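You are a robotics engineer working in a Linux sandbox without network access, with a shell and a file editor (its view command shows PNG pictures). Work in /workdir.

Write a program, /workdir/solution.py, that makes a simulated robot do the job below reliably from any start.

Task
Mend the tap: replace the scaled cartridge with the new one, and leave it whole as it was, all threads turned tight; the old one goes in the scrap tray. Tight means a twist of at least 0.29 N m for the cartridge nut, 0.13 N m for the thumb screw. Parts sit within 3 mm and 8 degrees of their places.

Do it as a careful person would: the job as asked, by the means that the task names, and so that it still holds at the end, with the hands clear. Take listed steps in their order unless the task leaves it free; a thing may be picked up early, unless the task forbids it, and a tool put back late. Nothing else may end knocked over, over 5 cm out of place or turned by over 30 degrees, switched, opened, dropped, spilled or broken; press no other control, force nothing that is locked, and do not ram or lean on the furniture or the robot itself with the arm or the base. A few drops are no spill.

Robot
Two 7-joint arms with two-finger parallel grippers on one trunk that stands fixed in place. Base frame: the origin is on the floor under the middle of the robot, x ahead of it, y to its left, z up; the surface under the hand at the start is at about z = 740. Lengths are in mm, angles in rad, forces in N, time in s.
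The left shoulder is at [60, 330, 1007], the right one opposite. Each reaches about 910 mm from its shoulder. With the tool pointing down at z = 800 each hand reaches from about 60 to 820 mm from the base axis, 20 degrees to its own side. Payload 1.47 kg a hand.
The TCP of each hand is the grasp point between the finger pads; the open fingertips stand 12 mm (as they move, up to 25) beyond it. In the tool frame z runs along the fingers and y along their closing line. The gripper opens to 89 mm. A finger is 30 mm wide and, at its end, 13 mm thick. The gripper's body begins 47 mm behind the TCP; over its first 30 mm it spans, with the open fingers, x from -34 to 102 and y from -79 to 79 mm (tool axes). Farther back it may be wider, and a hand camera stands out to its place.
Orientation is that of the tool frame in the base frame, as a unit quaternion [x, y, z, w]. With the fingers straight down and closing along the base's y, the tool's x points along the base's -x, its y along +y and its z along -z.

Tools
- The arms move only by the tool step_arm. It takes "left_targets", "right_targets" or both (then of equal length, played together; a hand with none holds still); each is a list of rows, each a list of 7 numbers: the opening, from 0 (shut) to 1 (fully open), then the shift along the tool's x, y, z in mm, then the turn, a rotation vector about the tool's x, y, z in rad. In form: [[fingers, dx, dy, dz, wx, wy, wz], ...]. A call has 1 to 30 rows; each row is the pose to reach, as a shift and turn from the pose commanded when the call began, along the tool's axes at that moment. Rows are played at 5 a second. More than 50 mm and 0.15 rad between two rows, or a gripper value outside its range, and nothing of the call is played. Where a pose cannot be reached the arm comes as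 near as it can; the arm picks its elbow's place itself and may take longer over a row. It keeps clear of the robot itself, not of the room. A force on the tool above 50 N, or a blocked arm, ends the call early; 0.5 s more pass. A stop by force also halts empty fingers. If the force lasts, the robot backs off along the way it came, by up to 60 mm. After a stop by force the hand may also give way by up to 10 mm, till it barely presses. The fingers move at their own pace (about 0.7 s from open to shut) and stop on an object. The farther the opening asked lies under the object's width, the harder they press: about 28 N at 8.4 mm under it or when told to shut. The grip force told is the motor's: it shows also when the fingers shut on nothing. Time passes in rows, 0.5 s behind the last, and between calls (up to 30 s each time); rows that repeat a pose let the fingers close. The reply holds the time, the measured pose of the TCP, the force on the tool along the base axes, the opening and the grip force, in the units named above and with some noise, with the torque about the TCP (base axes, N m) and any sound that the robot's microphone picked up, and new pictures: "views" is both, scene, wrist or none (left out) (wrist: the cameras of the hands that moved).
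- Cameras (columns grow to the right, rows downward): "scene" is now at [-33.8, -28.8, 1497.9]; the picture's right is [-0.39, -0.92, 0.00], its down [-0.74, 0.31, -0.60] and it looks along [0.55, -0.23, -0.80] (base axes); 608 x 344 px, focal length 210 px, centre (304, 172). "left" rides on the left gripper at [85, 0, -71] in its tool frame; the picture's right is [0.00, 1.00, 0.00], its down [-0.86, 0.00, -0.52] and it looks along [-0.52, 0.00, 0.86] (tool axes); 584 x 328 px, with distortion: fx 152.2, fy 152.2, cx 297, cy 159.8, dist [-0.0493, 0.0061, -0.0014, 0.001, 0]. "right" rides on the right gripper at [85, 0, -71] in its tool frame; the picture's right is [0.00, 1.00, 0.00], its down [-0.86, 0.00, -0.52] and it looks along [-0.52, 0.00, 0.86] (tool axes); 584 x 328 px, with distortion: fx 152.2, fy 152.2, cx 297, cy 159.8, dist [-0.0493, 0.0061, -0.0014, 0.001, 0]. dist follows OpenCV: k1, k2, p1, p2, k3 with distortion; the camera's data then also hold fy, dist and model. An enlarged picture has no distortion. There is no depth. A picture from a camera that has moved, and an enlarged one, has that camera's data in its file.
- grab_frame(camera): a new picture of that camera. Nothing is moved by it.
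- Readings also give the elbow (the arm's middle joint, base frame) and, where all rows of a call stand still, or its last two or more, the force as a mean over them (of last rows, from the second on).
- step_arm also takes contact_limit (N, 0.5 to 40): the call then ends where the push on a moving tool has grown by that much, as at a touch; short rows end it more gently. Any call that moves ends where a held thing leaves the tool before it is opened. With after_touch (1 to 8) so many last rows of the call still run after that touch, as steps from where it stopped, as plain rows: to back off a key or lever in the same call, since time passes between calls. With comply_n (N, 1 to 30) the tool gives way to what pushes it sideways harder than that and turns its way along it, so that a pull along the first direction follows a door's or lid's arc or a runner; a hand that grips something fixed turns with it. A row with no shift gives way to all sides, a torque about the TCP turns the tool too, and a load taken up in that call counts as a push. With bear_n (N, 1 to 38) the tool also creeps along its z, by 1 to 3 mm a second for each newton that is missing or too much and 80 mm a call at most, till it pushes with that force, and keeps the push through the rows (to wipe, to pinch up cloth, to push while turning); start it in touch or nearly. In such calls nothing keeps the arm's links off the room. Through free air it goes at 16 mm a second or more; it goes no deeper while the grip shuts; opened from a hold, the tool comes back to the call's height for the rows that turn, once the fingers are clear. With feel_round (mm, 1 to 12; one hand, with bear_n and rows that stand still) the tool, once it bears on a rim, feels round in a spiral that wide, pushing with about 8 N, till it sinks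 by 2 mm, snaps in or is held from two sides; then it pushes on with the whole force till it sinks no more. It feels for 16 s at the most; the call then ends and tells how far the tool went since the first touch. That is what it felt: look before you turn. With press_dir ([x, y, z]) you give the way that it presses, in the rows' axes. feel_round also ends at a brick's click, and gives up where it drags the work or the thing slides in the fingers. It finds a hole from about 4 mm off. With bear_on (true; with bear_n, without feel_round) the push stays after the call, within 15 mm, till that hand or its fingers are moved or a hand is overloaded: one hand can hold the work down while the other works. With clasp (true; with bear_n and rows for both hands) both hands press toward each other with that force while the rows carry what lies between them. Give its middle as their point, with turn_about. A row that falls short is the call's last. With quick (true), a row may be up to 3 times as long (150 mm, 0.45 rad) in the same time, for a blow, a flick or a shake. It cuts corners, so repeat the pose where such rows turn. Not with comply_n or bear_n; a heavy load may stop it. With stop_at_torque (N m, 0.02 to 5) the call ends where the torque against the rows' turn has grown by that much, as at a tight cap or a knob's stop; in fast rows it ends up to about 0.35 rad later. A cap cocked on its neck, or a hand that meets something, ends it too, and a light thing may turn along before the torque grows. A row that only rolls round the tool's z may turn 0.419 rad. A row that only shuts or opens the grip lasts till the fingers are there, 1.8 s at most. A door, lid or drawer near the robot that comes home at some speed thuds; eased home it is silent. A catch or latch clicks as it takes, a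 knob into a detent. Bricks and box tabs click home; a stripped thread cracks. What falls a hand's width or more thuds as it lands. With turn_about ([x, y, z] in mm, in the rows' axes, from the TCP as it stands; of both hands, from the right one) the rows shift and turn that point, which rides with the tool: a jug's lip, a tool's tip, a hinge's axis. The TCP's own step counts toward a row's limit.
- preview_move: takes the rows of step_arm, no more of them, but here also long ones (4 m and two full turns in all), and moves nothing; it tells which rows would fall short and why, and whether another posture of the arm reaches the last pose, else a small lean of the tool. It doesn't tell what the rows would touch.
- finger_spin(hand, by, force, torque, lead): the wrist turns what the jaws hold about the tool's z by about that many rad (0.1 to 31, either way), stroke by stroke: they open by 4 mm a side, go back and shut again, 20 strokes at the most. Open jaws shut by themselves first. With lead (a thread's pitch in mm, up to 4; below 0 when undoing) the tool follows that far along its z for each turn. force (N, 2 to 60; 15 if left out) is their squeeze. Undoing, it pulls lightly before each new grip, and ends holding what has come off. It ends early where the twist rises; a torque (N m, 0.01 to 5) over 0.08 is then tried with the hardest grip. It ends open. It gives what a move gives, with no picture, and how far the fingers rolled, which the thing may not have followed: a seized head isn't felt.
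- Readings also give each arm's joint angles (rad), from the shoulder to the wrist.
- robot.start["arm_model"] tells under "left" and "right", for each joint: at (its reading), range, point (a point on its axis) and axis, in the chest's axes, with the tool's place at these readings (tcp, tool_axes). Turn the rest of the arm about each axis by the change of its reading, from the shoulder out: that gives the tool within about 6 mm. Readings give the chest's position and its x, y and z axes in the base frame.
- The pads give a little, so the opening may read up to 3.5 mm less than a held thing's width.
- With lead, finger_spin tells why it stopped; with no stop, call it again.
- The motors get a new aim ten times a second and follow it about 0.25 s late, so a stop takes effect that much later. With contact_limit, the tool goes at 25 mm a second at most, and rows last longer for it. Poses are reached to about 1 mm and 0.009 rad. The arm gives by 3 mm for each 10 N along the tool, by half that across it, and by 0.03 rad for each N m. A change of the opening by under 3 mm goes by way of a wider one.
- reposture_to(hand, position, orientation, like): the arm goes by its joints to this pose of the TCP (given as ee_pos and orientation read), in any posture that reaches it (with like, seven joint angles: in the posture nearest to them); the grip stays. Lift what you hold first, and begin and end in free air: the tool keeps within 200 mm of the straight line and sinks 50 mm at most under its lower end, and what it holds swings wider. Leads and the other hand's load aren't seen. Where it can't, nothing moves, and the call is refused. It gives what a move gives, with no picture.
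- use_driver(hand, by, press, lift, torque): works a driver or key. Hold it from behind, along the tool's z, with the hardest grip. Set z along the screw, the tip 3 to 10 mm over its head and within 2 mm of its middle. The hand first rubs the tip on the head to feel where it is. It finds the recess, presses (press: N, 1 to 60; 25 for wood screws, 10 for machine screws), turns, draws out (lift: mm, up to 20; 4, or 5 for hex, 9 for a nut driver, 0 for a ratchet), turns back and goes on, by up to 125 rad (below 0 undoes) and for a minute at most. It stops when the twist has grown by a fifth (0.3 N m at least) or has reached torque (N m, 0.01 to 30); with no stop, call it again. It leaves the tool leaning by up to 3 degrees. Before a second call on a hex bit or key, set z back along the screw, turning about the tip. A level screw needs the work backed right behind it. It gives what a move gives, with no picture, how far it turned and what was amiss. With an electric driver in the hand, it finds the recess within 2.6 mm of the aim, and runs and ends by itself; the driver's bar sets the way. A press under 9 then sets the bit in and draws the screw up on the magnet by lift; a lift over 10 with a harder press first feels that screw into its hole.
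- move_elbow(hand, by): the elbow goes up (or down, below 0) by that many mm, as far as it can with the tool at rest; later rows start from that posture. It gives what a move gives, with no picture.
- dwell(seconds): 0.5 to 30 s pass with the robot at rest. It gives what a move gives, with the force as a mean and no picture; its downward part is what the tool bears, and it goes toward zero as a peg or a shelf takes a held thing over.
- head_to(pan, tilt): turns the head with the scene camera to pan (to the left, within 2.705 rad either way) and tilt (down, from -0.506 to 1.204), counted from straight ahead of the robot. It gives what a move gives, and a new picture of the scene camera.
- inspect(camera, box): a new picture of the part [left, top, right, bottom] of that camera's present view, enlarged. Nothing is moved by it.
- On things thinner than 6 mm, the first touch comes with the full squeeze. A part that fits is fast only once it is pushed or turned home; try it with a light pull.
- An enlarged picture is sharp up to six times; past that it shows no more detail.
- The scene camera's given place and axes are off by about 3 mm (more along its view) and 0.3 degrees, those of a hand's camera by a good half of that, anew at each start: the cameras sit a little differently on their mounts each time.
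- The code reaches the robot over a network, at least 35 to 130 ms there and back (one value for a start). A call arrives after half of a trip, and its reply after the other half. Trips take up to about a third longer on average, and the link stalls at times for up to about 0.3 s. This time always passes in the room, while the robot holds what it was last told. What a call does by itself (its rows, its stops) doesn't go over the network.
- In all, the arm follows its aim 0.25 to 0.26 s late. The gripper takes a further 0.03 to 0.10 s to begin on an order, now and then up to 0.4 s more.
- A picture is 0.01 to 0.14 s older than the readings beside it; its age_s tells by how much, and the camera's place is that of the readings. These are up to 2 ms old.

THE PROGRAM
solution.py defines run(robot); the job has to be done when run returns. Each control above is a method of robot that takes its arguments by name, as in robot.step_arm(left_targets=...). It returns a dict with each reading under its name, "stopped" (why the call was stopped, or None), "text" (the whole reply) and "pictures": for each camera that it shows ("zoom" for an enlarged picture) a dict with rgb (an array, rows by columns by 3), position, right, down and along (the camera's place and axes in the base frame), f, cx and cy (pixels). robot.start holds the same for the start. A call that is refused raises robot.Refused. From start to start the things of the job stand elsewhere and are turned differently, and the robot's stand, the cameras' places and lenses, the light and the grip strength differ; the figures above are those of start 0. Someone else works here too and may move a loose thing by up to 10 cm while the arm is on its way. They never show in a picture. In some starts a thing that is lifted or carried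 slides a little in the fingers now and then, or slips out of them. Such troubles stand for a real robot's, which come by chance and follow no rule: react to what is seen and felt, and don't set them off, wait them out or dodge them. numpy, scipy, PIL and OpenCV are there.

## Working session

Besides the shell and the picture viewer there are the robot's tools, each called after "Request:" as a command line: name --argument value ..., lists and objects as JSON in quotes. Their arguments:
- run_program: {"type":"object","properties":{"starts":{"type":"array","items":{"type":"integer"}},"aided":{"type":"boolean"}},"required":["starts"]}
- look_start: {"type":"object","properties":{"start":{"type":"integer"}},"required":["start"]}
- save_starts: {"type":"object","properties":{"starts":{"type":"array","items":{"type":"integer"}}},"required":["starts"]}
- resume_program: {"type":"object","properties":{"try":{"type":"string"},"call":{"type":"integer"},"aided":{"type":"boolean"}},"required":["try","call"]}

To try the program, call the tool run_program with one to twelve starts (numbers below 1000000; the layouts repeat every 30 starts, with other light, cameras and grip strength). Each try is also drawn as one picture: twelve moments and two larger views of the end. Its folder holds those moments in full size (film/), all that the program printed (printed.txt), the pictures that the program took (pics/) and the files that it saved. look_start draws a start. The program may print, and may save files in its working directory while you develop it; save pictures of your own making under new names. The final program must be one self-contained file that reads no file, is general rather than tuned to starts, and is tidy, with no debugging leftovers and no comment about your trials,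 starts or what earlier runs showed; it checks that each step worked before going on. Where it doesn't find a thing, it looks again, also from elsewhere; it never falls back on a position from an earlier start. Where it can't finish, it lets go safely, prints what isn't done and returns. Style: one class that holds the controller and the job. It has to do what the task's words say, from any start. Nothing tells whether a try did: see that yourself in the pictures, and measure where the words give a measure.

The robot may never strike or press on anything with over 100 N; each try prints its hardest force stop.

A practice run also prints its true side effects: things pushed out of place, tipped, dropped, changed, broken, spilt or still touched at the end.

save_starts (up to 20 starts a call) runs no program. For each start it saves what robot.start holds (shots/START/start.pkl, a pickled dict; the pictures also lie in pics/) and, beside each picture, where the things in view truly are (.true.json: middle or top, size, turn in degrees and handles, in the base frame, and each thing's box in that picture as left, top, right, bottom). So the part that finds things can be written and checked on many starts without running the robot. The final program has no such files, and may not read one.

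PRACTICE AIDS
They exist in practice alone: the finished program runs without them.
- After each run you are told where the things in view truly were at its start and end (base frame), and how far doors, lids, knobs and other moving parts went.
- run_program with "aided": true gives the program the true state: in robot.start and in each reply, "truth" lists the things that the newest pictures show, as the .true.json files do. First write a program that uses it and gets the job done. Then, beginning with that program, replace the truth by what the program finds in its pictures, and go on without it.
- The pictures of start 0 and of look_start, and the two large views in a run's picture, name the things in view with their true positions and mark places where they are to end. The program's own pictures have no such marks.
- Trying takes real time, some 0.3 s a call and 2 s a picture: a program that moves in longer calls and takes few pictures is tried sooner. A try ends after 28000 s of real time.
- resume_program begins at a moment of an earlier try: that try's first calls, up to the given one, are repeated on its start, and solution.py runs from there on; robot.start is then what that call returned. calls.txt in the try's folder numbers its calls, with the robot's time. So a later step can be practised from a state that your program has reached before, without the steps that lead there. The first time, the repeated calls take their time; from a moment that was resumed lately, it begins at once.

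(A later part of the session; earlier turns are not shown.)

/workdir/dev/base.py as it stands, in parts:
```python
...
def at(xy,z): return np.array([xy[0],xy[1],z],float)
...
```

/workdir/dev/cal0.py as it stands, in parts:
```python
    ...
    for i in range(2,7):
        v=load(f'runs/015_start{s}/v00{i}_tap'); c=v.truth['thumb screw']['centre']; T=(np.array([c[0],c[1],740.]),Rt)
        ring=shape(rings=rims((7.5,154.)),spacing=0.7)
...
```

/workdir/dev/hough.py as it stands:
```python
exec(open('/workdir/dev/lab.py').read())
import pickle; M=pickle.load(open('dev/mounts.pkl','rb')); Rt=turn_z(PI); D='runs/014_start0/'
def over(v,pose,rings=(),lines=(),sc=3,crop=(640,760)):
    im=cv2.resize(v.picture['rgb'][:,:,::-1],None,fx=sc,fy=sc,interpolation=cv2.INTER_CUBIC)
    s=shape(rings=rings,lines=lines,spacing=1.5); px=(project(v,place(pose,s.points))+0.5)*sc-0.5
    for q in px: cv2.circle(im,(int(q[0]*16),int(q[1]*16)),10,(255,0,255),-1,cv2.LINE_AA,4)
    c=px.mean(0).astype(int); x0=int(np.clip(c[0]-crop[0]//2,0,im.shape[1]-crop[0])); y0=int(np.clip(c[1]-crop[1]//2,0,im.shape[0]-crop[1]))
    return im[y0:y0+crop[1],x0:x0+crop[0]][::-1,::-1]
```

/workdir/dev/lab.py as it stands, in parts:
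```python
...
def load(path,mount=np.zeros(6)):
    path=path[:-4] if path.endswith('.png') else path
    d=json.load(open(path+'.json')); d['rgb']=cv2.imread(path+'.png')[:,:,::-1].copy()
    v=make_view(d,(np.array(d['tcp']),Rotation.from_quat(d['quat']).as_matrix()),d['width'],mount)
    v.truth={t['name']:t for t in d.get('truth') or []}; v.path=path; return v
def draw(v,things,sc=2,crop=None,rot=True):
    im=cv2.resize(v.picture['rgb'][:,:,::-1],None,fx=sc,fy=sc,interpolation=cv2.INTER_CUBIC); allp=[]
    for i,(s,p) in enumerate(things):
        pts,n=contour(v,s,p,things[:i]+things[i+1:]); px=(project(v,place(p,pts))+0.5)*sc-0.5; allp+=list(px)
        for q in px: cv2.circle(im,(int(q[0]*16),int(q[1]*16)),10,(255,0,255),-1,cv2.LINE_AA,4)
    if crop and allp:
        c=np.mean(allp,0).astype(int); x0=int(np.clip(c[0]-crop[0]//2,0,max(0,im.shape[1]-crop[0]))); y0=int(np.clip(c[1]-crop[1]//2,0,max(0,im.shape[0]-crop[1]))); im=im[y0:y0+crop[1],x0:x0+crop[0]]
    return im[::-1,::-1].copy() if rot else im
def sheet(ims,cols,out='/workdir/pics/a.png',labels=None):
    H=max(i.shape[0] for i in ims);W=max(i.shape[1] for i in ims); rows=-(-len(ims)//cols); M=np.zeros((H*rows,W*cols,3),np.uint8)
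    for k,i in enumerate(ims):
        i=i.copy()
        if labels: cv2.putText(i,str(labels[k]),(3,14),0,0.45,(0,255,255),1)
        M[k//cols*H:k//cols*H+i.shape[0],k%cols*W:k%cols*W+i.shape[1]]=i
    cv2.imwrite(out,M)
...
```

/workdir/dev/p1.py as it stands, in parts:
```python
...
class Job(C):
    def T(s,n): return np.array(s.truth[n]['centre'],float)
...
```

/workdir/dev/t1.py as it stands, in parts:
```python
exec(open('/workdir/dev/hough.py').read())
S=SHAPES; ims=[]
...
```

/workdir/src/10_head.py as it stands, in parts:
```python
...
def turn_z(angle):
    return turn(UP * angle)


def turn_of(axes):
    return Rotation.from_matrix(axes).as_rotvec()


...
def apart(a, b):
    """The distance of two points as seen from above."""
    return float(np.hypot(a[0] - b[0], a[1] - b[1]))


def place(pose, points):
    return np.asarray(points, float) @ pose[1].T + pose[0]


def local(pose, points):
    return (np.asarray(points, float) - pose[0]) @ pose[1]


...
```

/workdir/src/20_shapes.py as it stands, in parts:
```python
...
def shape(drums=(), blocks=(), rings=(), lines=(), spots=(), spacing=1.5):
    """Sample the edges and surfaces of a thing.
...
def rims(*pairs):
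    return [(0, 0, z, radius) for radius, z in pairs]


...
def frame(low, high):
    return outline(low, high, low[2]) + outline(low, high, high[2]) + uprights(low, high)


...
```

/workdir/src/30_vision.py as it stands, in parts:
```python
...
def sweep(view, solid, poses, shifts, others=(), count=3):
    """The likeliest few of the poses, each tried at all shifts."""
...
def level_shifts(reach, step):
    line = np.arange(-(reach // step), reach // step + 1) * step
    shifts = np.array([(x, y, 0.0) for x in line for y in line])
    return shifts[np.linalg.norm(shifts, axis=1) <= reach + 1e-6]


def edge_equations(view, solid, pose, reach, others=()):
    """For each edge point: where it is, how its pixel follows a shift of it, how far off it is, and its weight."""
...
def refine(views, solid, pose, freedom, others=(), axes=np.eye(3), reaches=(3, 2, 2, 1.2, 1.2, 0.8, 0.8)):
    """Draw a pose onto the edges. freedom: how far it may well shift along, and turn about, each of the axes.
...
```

View /workdir/pics/a.png

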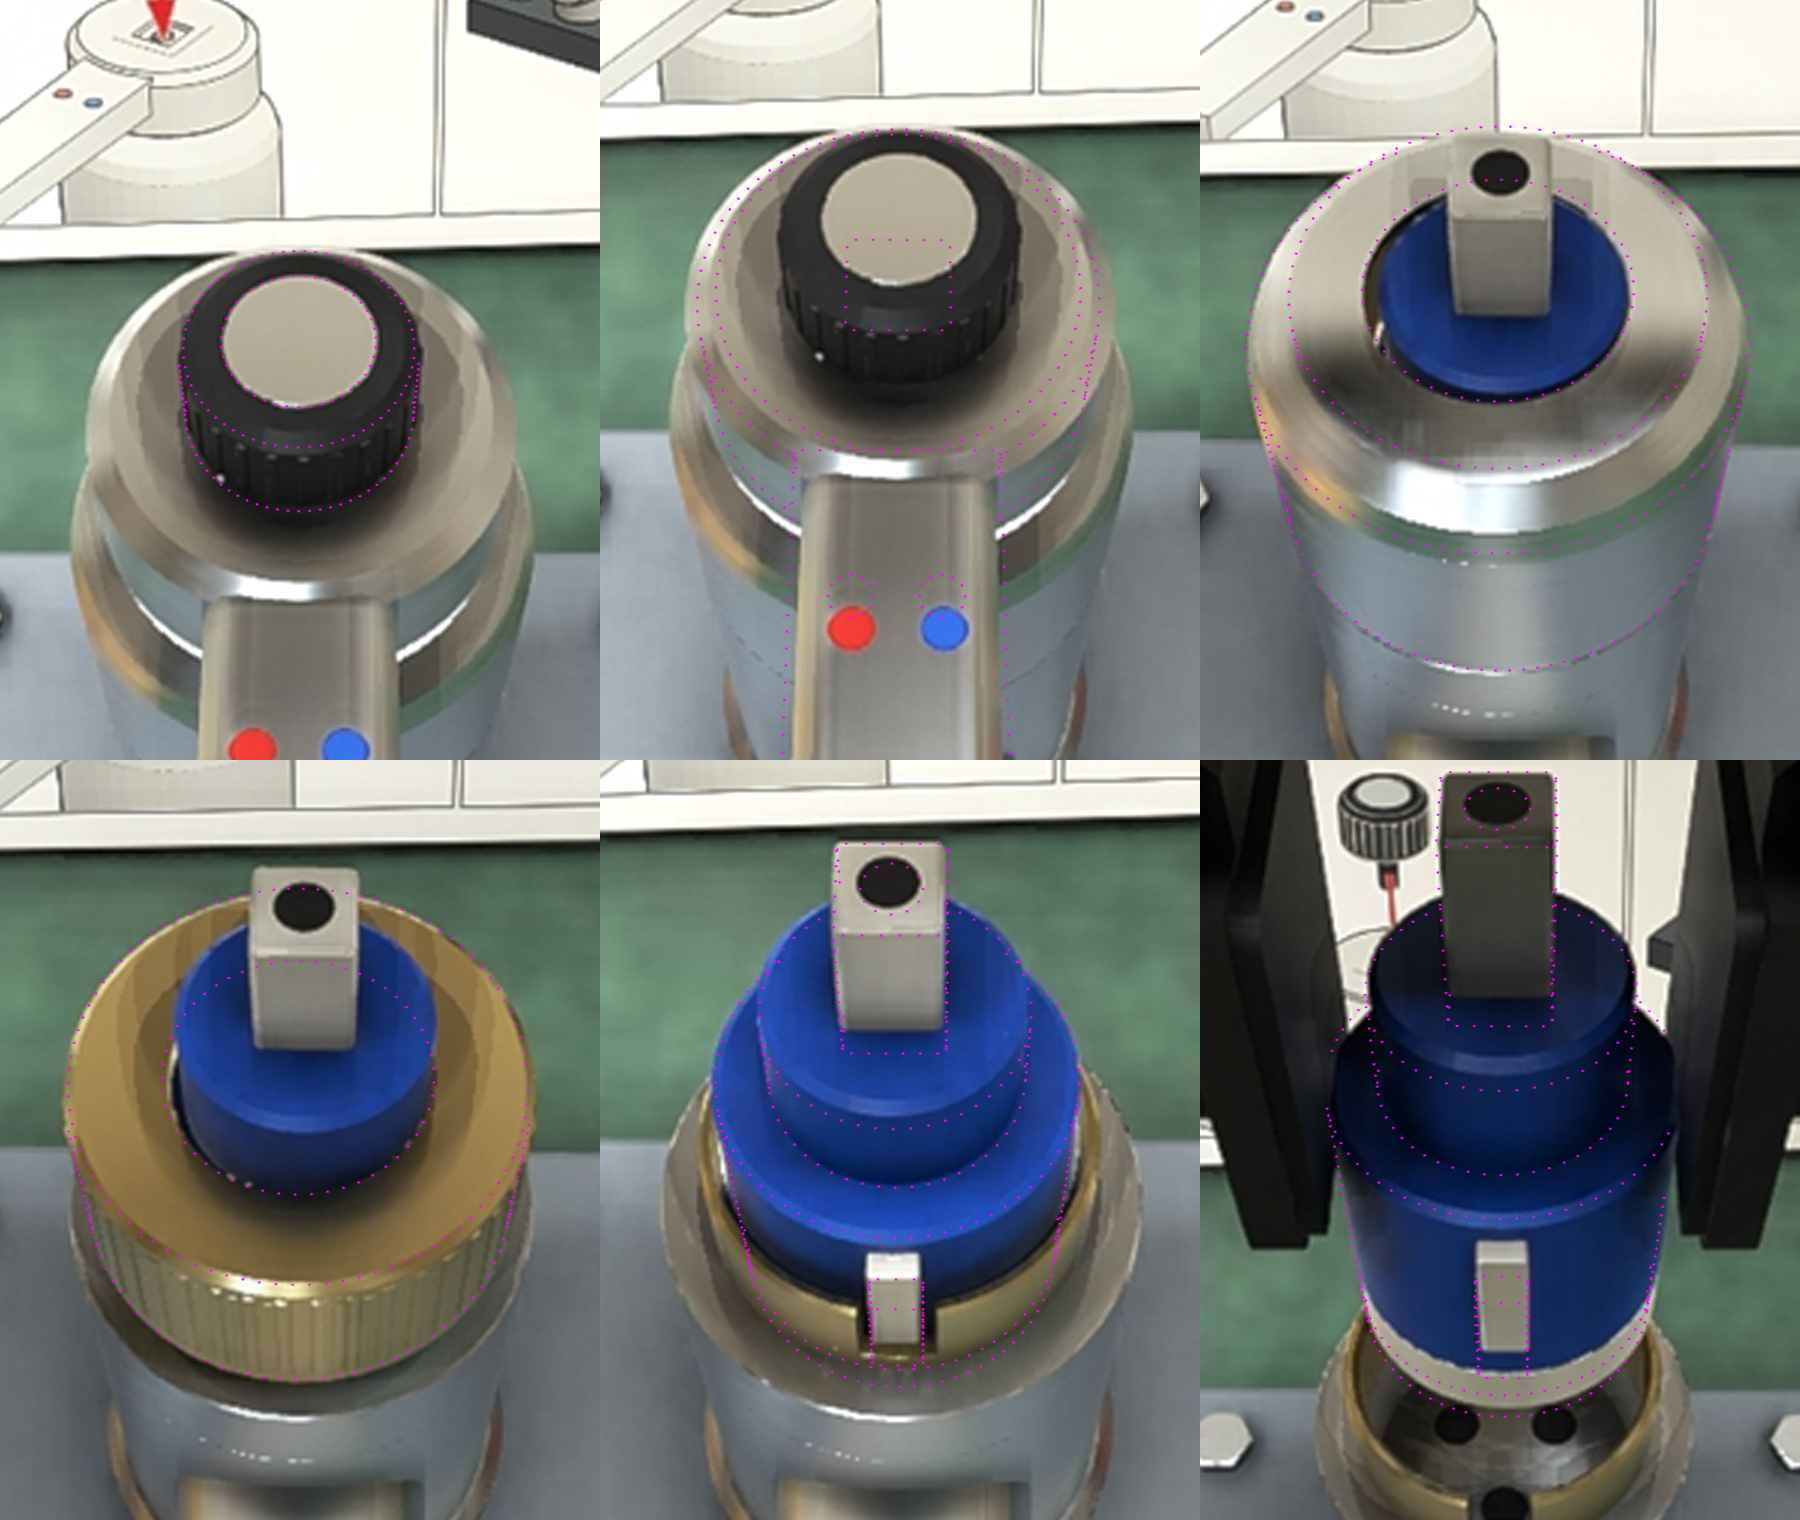

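```bash
cd /workdir && cat > dev/fit.py <<'E'
exec(open('/workdir/dev/hough.py').read())
def fit(make,P,items,fixed=(),reaches=(2,1.5,1,1,0.7,0.7),freepose=(0.5,0.5,0.3,0.01,0.01,0.02)):
    """items: [view,pose,others,freedom]; joint GN on params (primitive derivative by finite differences) + poses"""
    names=[k for k in P if k not in fixed]; P0=dict(P)
    for reach in reaches:
        s=make(P); A=np.eye(len(names))/1.0**2*0.3; b=np.array([(P0[k]-P[k])*0.3 for k in names]); sc=[]
        ds=[]
        for k in names:
            s2=make({**P,k:P[k]+1e-6}); assert len(s2.points)==len(s.points),k; ds.append((s2.points-s.points)/1e-6)
        ds=np.array(ds)
        for it in items:
            v,pose,oth,fr=it
            p,c=refine([v],s,pose,fr,oth,reaches=(max(reach,1),reach,reach)); sc.append(c)
            pts,sl,off,w=edge_equations(v,s,p,reach,oth)
            if not len(pts): continue
            lp=local(p,pts); d=np.linalg.norm(lp[:,None]-s.points[None],axis=2); idx=d.argmin(1); ok=d.min(1)<1e-4
            J=np.einsum('kni,ni->nk',ds[:,idx]@p[1].T,sl)*ok[:,None]
            Jp=np.c_[sl,np.cross(pts-place(p,s.points.mean(0)),sl)]
            w=w*0.25; App=(Jp.T*w)@Jp+np.diag(1/np.maximum(fr,1e-4)**2); Ajp=(J.T*w)@Jp
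            A+=(J.T*w)@J-Ajp@np.linalg.solve(App,Ajp.T); b+=(J.T*w)@off
        st=np.linalg.solve(A,b)
        for k,x in zip(names,st): P[k]+=x+1e-3
    print({k:round(float(P[k]),1) for k in P}); print('  sd',dict(zip(names,np.round(np.sqrt(np.diag(np.linalg.inv(A))),2).tolist()))); print('  scores',np.round(sc,2)); return P
def V(s,f): return load((D if s==0 else f'runs/015_start{s}/')+f,M[s])
starts=[1,2,3,4,5,7,9,11,17,19,20,24]
def tap_of(v): 
    c=v.truth['thumb screw']['centre']; return np.array([c[0],c[1],740.])
E
cat > dev/t2.py <<'E'
exec(open('/workdir/dev/fit.py').read())
fr=np.array([0.6,0.6,0.2,0,0,0.01])
tv=[V(s,f'v00{i}_tap') for s in starts[::2] for i in range(2,7)]
def screw(P): return shape(drums=[(P['r1'],P['z1'],P['z2'],'dark')],rings=rims((P['r1'],P['z1']),(P['r1'],P['z2']),(P['r3'],P['z3']),(P['r4'],25.)),spacing=1.03)
P=fit(screw,dict(r1=11.01,z1=12.5,z2=22.5,r3=9.51,z3=24.5,r4=7.01),[[v,(tap_of(v)+[0,0,129],Rt),(),fr] for v in tv])
def lever(P):
    arm=(P['x0'],-P['w'],P['a0']),(P['x1'],P['w'],P['a1'])
    return shape(drums=[(P['r0'],0,P['z1'],None)],blocks=[(*arm,'metal')],rings=rims((P['r0'],0.),(P['r0'],P['z1']),(P['r2'],17.))+[(P['dx'],y,P['dz'],P['dr']) for y in(-4,4)],lines=frame(*arm),spacing=1.53)
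oth=lambda v:[(SHAPES['screw'],(tap_of(v)+[0,0,129],Rt))]
P=fit(lever,dict(x0=19.1,x1=87.5,w=9.01,a0=8.1,a1=15.2,r0=20.7,z1=15.1,r2=18.5,dx=33.9,dz=15.6,dr=2.1),[[v,(tap_of(v)+[0,0,125],Rt),oth(v),fr] for v in tv])
ims=[draw(v,[(lever(P),(tap_of(v)+[0,0,125],Rt))],sc=2,crop=(900,654)) for v in (tv[0],tv[2],tv[5],tv[9])]
sheet(ims,2)
E
python3 dev/t2.py
```

```text
{'r1': 11.0, 'z1': 13.5, 'z2': 22.9, 'r3': 9.5, 'z3': 24.8, 'r4': 7.0}
  sd {'r1': 0.02, 'z1': 0.11, 'z2': 0.07, 'r3': 0.02, 'z3': 0.06, 'r4': 0.02}
  scores [0.64 0.6  0.63 0.66 0.52 0.62 0.56 0.61 0.57 0.34 0.66 0.73 0.77 0.75 0.68 0.64 0.65 0.68 0.66 0.66 0.56 0.64 0.66 0.67 0.38 0.64 0.67 0.67 0.75 0.68]
{'x0': 19.1, 'x1': 87.0, 'w': 8.7, 'a0': 8.7, 'a1': 16.0, 'r0': 20.9, 'z1': 14.1, 'r2': 18.5, 'dx': 33.9, 'dz': 15.8, 'dr': 1.9}
  sd {'x0': 0.08, 'x1': 0.35, 'w': 0.03, 'a0': 0.14, 'a1': 0.12, 'r0': 0.02, 'z1': 0.08, 'r2': 0.03, 'dx': 0.07, 'dz': 0.11, 'dr': 0.04}
  scores [0.47 0.58 0.55 0.63 0.47 0.36 0.43 0.45 0.54 0.37 0.51 0.67 0.62 0.75 0.63 0.42 0.54 0.55 0.59 0.54 0.36 0.58 0.51 0.61 0.3  0.41 0.58 0.59 0.72 0.58]
```

View /workdir/pics/a.png

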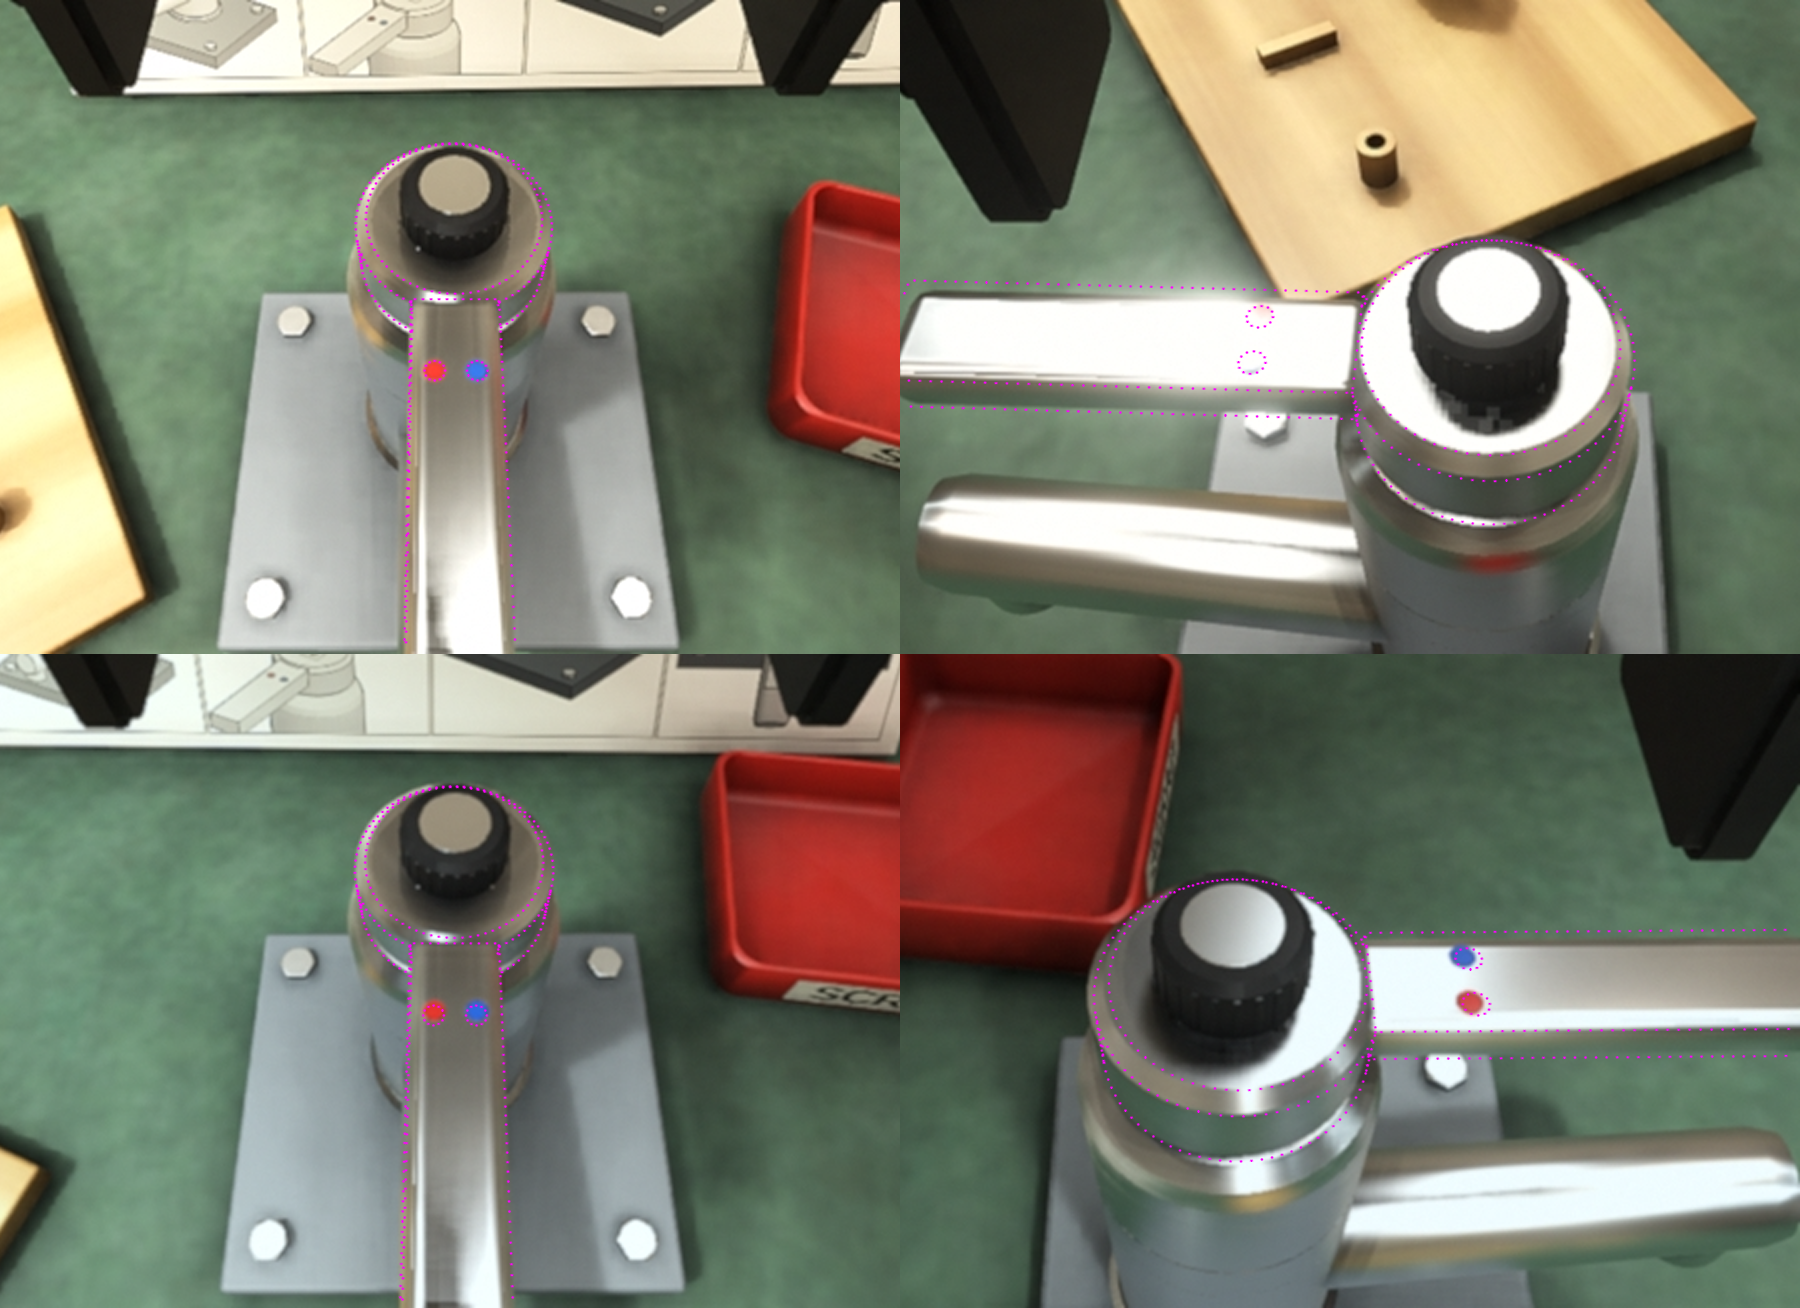

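```bash
cd /workdir && cat > dev/t2.py <<'E'
exec(open('/workdir/dev/fit.py').read())
import glob
def cart(P):
    stem=(-P['s'],-P['s'],P['zn']),(P['s'],P['s'],66.); key=(17.,-P['kw'],P['k0']),(P['kx'],P['kw'],P['k1'])
    return shape(drums=[(P['r'],0.,P['zb'],'pale'),(P['r'],P['zb'],P['zs'],'blue'),(P['rn'],P['zs'],P['zn'],'blue')],blocks=[(*stem,'pale'),(*key,'pale')],
      rings=rims((P['r'],P['z0']),(P['r'],P['zb']),(P['r2'],P['zs']),(P['rn'],P['zs']),(P['rn2'],P['zn']),(P['h'],66.)),lines=frame(*stem)+frame(*key),spacing=1.53)
P=dict(s=4.4,zn=51.5,kw=2.4,k0=18.1,k1=32.1,kx=19.9,r=17.01,zb=5.1,zs=37.5,rn=12.01,rn2=11.8,r2=16.8,h=2.7,z0=0.3)
items=[]
for s in starts:
    for f in sorted(glob.glob(f'runs/015_start{s}/v*new.png'))[:3]:
        v=load(f,M[s]); t=v.truth.get('new cartridge')
        if not t or t['tilt']>3: continue
        pose=(np.array(t['centre'])-[0,0,33.],turn_z(np.radians(t['yaw']-90)))
        pose=sweep(v,cart(P),[pose],level_shifts(2,0.5),count=1)[0]
        items.append([v,pose,(),np.array([1,1,.4,0.003,0.003,0.03])])
print(len(items)); P=fit(cart,P,items)
ims=[draw(it[0],[(cart(P),refine([it[0]],cart(P),it[1],it[3])[0])],sc=2,crop=(300,420)) for it in items[::5]][:6]
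def sock(P): return shape(drums=[(P['r'],0,P['z'],'brass')],rings=rims((P['r'],0.),(P['r'],P['z']),(P['h'],P['z'])),spacing=0.71)
P=dict(r=7.01,z=15.01,h=3.5); items=[]
for s in starts:
    v=V(s,'v008_socket'); b=json.load(open(f'runs/015_start{s}/v007_socket.json')); b=[t for t in b['truth'] if t['name']=='tap kit board'][0]
    c=np.array(b['centre'])+turn_z(np.radians(b['yaw']))@[70,-40,0]; pose=sweep(v,sock(P),[(at(c,754),np.eye(3))],level_shifts(4,0.5),count=1)[0]
    print(np.round((pose[0]-np.array(b['centre']))@turn_z(np.radians(b['yaw'])),1),end=' ')
    items.append([v,pose,(),np.array([1,1,.2,0,0,0])])
P=fit(sock,P,items)
ims+=[draw(it[0],[(sock(P),refine([it[0]],sock(P),it[1],it[3])[0])],sc=2,crop=(300,420)) for it in items[::2]]
sheet(ims,6)
E
python3 dev/t2.py
```

```text
25
{'s': 4.4, 'zn': 50.9, 'kw': 2.5, 'k0': 17.9, 'k1': 33.1, 'kx': 19.5, 'r': 17.2, 'zb': 6.5, 'zs': 37.1, 'rn': 12.0, 'rn2': 11.3, 'r2': 16.7, 'h': 2.5, 'z0': 1.6}
  sd {'s': 0.02, 'zn': 0.1, 'kw': 0.03, 'k0': 0.36, 'k1': 0.22, 'kx': 0.09, 'r': 0.06, 'zb': 0.33, 'zs': 0.12, 'rn': 0.05, 'rn2': 0.05, 'r2': 0.04, 'h': 0.05, 'z0': 0.25}
  scores [0.31 0.39 0.34 0.47 0.5  0.66 0.42 0.47 0.56 0.43 0.38 0.56 0.41 0.54 0.41 0.57 0.61 0.72 0.43 0.52 0.48 0.61 0.56 0.49 0.58]
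[ 71.8 -37.    0. ] [ 71.5 -37.6   0. ] [ 71.8 -36.6   0. ] [ 71.  -36.9   0. ] [ 71.3 -38.7   0. ] [ 72.8 -37.9   0. ] [ 73.3 -38.7   0. ] [ 72.5 -38.6   0. ] [ 72.  -37.3   0. ] [ 71.1 -36.5   0. ] [ 72.6 -37.6   0. ] [ 72.5 -38.1   0. ] {'r': 6.2, 'z': 14.4, 'h': 3.2}
  sd {'r': 0.02, 'z': 0.12, 'h': 0.03}
  scores [0.8  0.77 0.74 0.77 0.8  0.79 0.8  0.81 0.76 0.77 0.7  0.79]
```

View /workdir/pics/a.png

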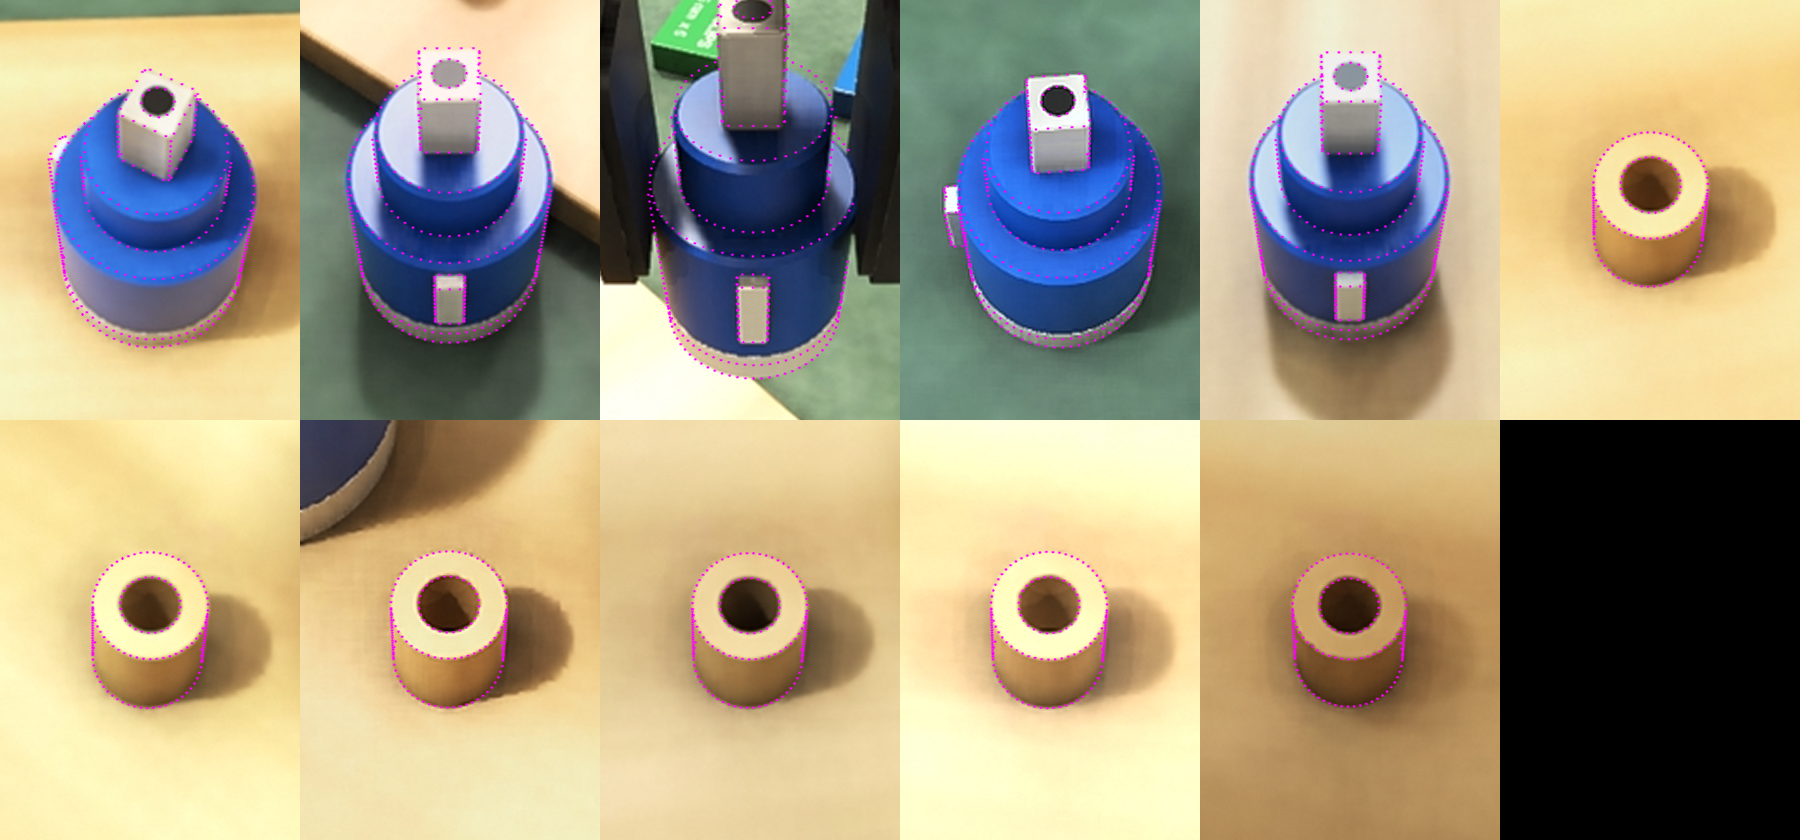

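```bash
cd /workdir && cat > dev/t2.py <<'E'
exec(open('/workdir/dev/fit.py').read())
import glob
T0=np.array([547,-100,740.]); fr=np.array([1,1,.3,0.005,0.005,0.0]); ims=[]
def items_for(name,h,files,S):
    out=[]
    for f in files:
        v=V(0,f); t=v.truth.get(name)
        if not t: print('no truth',f); continue
        pose=sweep(v,S,[(np.array(t['centre'])-[0,0,h/2],Rt)],level_shifts(2,0.5),count=1)[0]; oth=[]
        if apart(pose[0],T0)<5 and 'held' not in f: oth=[(SHAPES['new'],(T0+[0,0,75],Rt))]
        out.append([v,pose,oth,fr])
    return out
def show(make,P,items,n,**k):
    global ims
    ims+=[draw(it[0],[(make(P),refine([it[0]],make(P),it[1],it[3],it[2])[0])],**k) for it in items[:n]]
def nut(P): return shape(drums=[(P['r'],0,P['z1'],'brass')],rings=rims((P['r'],P['z0']),(P['r'],P['z1']),(P['r2'],22.),(P['h'],22.)),spacing=1.53)
P=dict(r=22.7,z0=0.5,z1=20.5,r2=21.5,h=13.01); it=items_for('cartridge nut',22,['v012_held_nut','v013_parked','v011_nut_on','v024_pick','v025_nut_over','v026_nut_set','v027_nut_done'],nut(P)); P=fit(nut,P,it); show(nut,P,it,2,sc=2,crop=(440,440))
def dome(P): return shape(drums=[(P['r'],0,P['z1'],None)],rings=rims((P['r'],0.),(P['r'],P['z1']),(P['r2'],P['z2']),(P['h'],P['z3'])),spacing=1.53)
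P=dict(r=25.01,z1=29.1,r2=20.5,z2=34.,h=13.01,z3=36); it=items_for('cover dome',36,['v009_held_dome','v010_parked','v008_dome_on','v028_pick','v029_dome_over','v030_dome_done'],dome(P)); P=fit(dome,P,it); show(dome,P,it,2,sc=2,crop=(440,440))
def body(P):
    pl=(P['x0'],-P['w'],0.),(P['x1'],P['w'],P['h'])
    return shape(drums=[(25.,12.,88.,None)],blocks=[(*pl,'metal'),((0,-13,40),(115,13,75),None)],rings=[(x,y,P['bz'],P['br']) for x in (P['b0'],P['b1']) for y in (-P['by'],P['by'])],lines=frame(*pl),spacing=2.53)
P=dict(x0=-45.,x1=75.,w=70.,h=12.,bz=15.,br=5.5,b0=-31.,b1=61.,by=56.)
tv=[V(s,f'v00{i}_tap') for s in starts for i in (2,3,4,5,6)]
it=[[v,(tap_of(v),Rt),[(SHAPES['lever'],(tap_of(v)+[0,0,125],Rt)),(SHAPES['dome'],(tap_of(v)+[0,0,88],Rt))],np.array([.6,.6,.2,0,0,.005])] for v in tv]
P=fit(body,P,it,reaches=(4,3,2,1.5,1,1)); show(body,P,it,2,sc=1.3,crop=(440,440))
def board(P):
    b=(-P['a'],-P['b'],0.),(P['a'],P['b'],P['h']); return shape(blocks=[(*b,'brass')],lines=frame(*b),spacing=6.03)
P=dict(a=110.,b=85.,h=14.); it=[]
for s in starts:
  for f in ('v001_survey','v007_socket'):
    v=V(s,f); b=json.load(open(f'runs/015_start{s}/v007_socket.json')); b=[t for t in b['truth'] if t['name']=='tap kit board'][0]
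    it.append([v,(at(b['centre'],740),turn_z(np.radians(b['yaw']))),(),np.array([2,2,.2,0,0,.01])])
print(b); P=fit(board,P,it,reaches=(5,4,3,2,2,1.5)); show(board,P,it,2,sc=1.3,crop=(440,440))
sheet(ims,4)
print([t for t in json.load(open('runs/014_start0/v017_tray.json'))['truth'] if 'scrap' in t['name']])
E
python3 dev/t2.py | cut -c1-300
```

```text
{'r': 22.7, 'z0': 0.2, 'z1': 21.0, 'r2': 21.7, 'h': 12.6}
  sd {'r': 0.04, 'z0': 0.18, 'z1': 0.08, 'r2': 0.04, 'h': 0.05}
  scores [0.76 0.39 0.66 0.39 0.79 0.77 0.61]
{'r': 25.0, 'z1': 29.6, 'r2': 20.3, 'z2': 34.2, 'h': 12.8, 'z3': 35.6}
  sd {'r': 0.09, 'z1': 0.25, 'r2': 0.05, 'z2': 0.2, 'h': 0.05, 'z3': 0.2}
  scores [0.52 0.43 0.43 0.45 0.52 0.42]
{'x0': -44.3, 'x1': 74.1, 'w': 69.3, 'h': 16.0, 'bz': 18.9, 'br': 5.6, 'b0': -31.5, 'b1': 60.6, 'by': 56.0}
  sd {'x0': 0.1, 'x1': 0.13, 'w': 0.09, 'h': 0.3, 'bz': 0.37, 'br': 0.05, 'b0': 0.2, 'b1': 0.14, 'by': 0.11}
  scores [0.67 0.62 0.6  0.56 0.57 0.67 0.67 0.57 0.49 0.61 0.51 0.35 0.15 0.63 0.29 0.68 0.48 0.13 0.62 0.3  0.52 0.5  0.63 0.46 0.38 0.51 0.2  0.6  0.64 0.36 0.52 0.38 0.33
 0.68 0.56 0.75 0.7  0.6  0.49 0.29 0.63 0.63 0.66 0.54 0.55 0.62 0.55 0.55 0.5  0.61 0.3  0.39 0.51 0.57 0.58 0.62 0.53 0.78 0.61 0.63]
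{'name': 'tap kit board', 'centre': [474.0, 298.0, 754.0], 'size': [220.0, 170.0, 29.0], 'yaw': -76.0, 'tilt': 0, 'foot_top_z': [740.0, 769.0]}
{'a': 110.1, 'b': 84.9, 'h': 11.5}
  sd {'a': 0.17, 'b': 0.14, 'h': 0.35}
  scores [0.81 0.63 0.6  0.73 0.61 0.37 0.65 0.34 0.49 0.7  0.53 0.79 0.77 0.82 0.79 0.81 0.7  0.65 0.57 0.44 0.89 0.39 0.64 0.69]
[{'name': 'scrap', 'top': [562.0, -363.0, 744.0], 'size': [114.0, 94.0], 'yaw': -105.0}, {'name': 'scrap tray', 'centre': [562.0, -363.0, 755.0], 'size': [120.0, 100.0, 30.0], 'yaw': -105.0, 'tilt': 0, 'foot_top_z': [740.0, 770.0]}]
```

View /workdir/pics/a.png

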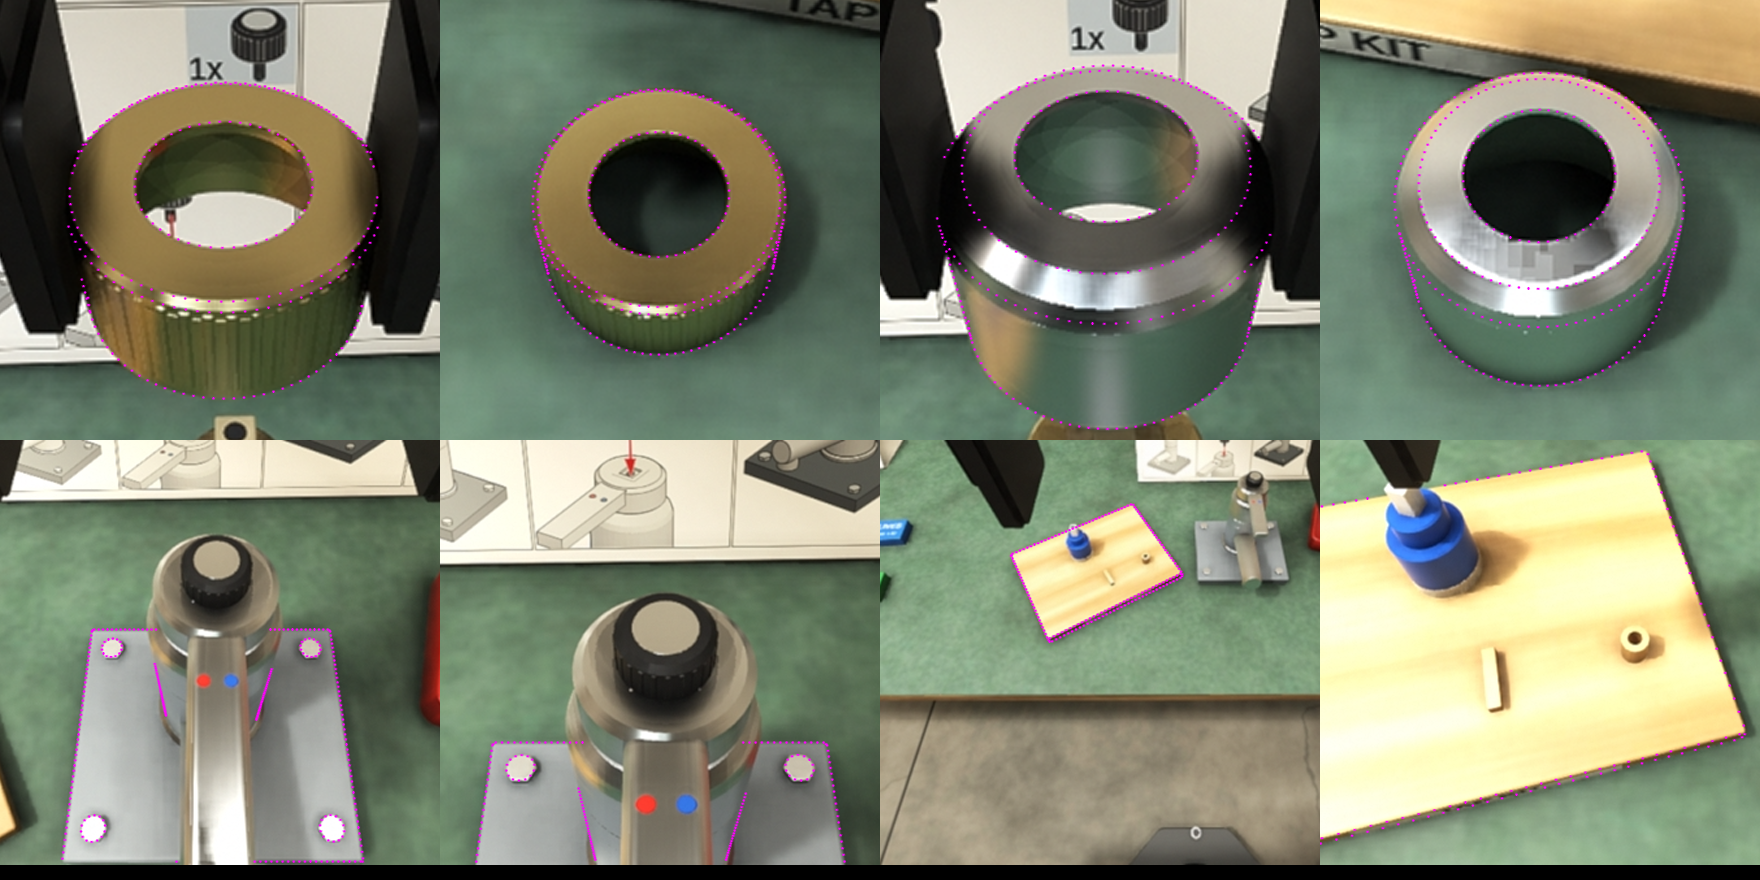

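```bash
cd /workdir && cat > dev/t3.py <<'E'
exec(open('/workdir/dev/lab.py').read())
import pickle
d=pickle.load(open('shots/1/start.pkl','rb')); m=d['arm_model']['left']; print(d.keys()); print(m); print([j['range'] for j in d['arm_model']['right']['joints']] if 'joints' in m else '')
R=[]
for f in sorted(glob.glob('runs/015_start[1-5]/v*.json')):
    j=json.load(open(f)); T=(np.array(j['tcp']),Rotation.from_quat(j['quat']).as_matrix()); ax=np.array([j['right'],j['down'],j['along']]).T
    R.append(np.r_[local(T,j['position']),1000*turn_of(T[1].T@ax@np.array([[0,1,0],[-0.8556,0,-0.5178],[-0.5178,0,0.8556]]))])
R=np.array(R); print(np.median(R,0),R.std(0),np.abs(R-np.median(R,0)).max(0))
for s in range(5):
    d=pickle.load(open(f'shots/{s}/start.pkl','rb')); j=d['pictures']['left']; T=(np.array(d['left_ee_pos']),Rotation.from_quat(d['left_orientation']).as_matrix()); print(local(T,j['position']),T[1].T@j['along'],j['f'],j['cx'],j['cy'],j['dist'])
E
python3 dev/t3.py; grep -n "out of reach" runs/015*/printed.txt | head; head -c 1500 runs/015_start1/printed.txt
```

```text
dict_keys(['stopped', 'text', 't', 'left_ee_pos', 'left_orientation', 'left_ft_force', 'left_moment', 'left_width', 'left_grasp_force', 'left_joint angles', 'left_elbow', 'right_ee_pos', 'right_orientation', 'right_ft_force', 'right_moment', 'right_width', 'right_grasp_force', 'right_joint angles', 'right_elbow', 'chest position', 'chest axes', 'head pan, tilt', 'pictures', 'arm_model'])
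{'at': [0.91176, -0.34208, -0.25656, 2.06193, -0.08674, 1.4118, -2.4583], 'range': [[-3.05433, 3.05433], [-2.02458, 2.05949], [-3.05433, 3.05433], [-0.05236, 3.15905], [-3.05433, 3.05433], [-1.65806, 3.10669], [-3.05433, 3.05433]], 'point': [[60.0, 330.0, 0.0], [60.0, 330.0, 0.0], [-0.2, 407.7, 276.0], [39.6, 378.0, 293.1], [315.6, 162.0, 315.1], [315.6, 162.0, 315.1], [374.6, 114.0, 218.1]], 'axis': [[0.0, 0.0, -1.0], [0.7906, 0.6124, 0.0], [0.2054, -0.2652, -0.9421], [0.6184, 0.7813, -0.0851], [-0.7658, 0.6233, 0.1583], [0.6313, 0.7755, 0.0004], [-0.0002, -0.0003, 1.0]], 'slides': [False, False, False, False, False, False, False], 'tcp': [374.6, 114.1, 68.3], 'tool_axes': [[-1.0, 0.0, -0.0002], [0.0, 1.0, 0.0003], [0.0002, 0.0003, -1.0]]}

[ 85.06   0.1  -70.56   0.2    0.34   0.26] [0.47 0.47 0.24 1.32 1.44 1.38] [1.04 1.22 0.86 3.04 4.39 4.12]
[ 85.2  -0.3 -70.6] [-0.52  0.    0.86] 152.2 297.0 159.8 [-0.05  0.01 -0.    0.    0.  ]
[ 85.4   0.2 -70.6] [-0.52  0.    0.86] 152.2 297.0 159.8 [-0.05  0.01 -0.    0.    0.  ]
[ 85.1   0.7 -70.6] [-0.52  0.    0.86] 152.2 297.0 159.8 [-0.05  0.01 -0.    0.    0.  ]
[ 84.7   0.  -70.5] [-0.52  0.    0.85] 152.2 297.0 159.8 [-0.05  0.01 -0.    0.    0.  ]
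[ 84.6   0.1 -70.3] [-0.52 -0.    0.85] 152.2 297.0 159.8 [-0.05  0.01 -0.    0.    0.  ]
runs/015_start1/printed.txt:5:7 l [647. -50. 960.] -> [641.1, -47.2, 960.9] y0.000 j-2.60 F [-0.4, 0.4, -0.9] M [0.01, -0.03, 0.05] w 88.6 0.0  {'left hand out of reach, approached as far as the arm can': 'row 11 (row 11: the arm is stretched; short by 7.0 mm and 0.0 rad)'}
runs/015_start1/printed.txt:14:17 l [648.1 -49.7 960. ] -> [647.2, -48.4, 942.9] y0.299 j-2.27 F [-0.3, -0.1, -0.2] M [-0.04, -0.01, 0.01] w 88.6 0.1  {'left hand out of reach, approached as far as the arm can': 'row 1 (row 1: the arm is stretched; short by 17.0 mm and 0.0 rad)'}
   RESYNC [-1.5 -1.6 -2.1]
2 r [ 330. -450. 1100.] -> [328.5, -451.6, 1097.9] y-0.497 j-2.40 F [0.1, -0.7, -0.1] M [0.0, 0.0, 0.0] w 88.9 0.1  
4 l [ 360.   60. 1150.] -> [361.2, 60.1, 1150.5] y0.000 j-2.37 F [-0.3, 0.2, 0.4] M [0.0, 0.02, 0.02] w 88.6 0.0  
   RESYNC [-5.9  2.8  0.9]
7 l [647. -50. 960.] -> [641.1, -47.2, 960.9] y0.000 j-2.60 F [-0.4, 0.4, -0.9] M [0.01, -0.03, 0.05] w 88.6 0.0  {'left hand out of reach, approached as far as the arm can': 'row 11 (row 11: the arm is stretched; short by 7.0 mm and 0.0 rad)'}
8 l [647. -50. 950.] -> [646.7, -48.1, 949.0] y-0.000 j-2.60 F [0.1, 0.2, 0.5] M [0.01, 0.03, -0.01] w 88.6 0.0  
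9 l [647. -50. 935.] -> [648.2, -49.4, 934.0] y-0.000 j-2.61 F [0.1, -0.6, -0.7] M [-0.04, 0.0, 0.0] w 88.6 0.1  
10 l [647. -50. 935.] -> [647.6, -50.2, 936.4] y1.605 j-1.02 F [0.2, -0.5, 0.7] M [0.0, -0.01, -0.02] w 88.6 0.0  
12 l [647. -50. 935.] -> [647.4, -49.4, 935.9] y3.204 j0.55 F [0.4, -0.3, -1.0] M [-0.04, 0.04, -0.01] w 88.6 0.1  
13 l [647. -50. 935.] -> [648.0, -49.9, 936.5] y4.707 j2.03 F [0.1, -0.1, 0.0] M [0.0, -0.03, 0.01] w 88.6 0.0  
   RESYNC [1.1 0.3 2.9]
16 l [647. -50. 935.] -> [648.1, -49.7, 937.9] y0.295 j-2.28 F [-0.8, -0.8, -0.3] M [0.01, 0.02, 0.0] w 88.6 0.0  
   RESYNC [ -0.9   1.3 -17.1]
17 l [648.1 -49.7 960. ] -> [647.2, -48.4, 942.9] y0.299 j-2.27 F [-0.3, -0.1, -0.2] M [-0.04, -0.01, 0.01] w 88.6 0.1  {'left hand out of reach, approached as far as the arm can': 'row 1 (row 1: the arm is stretched; short by 1
```

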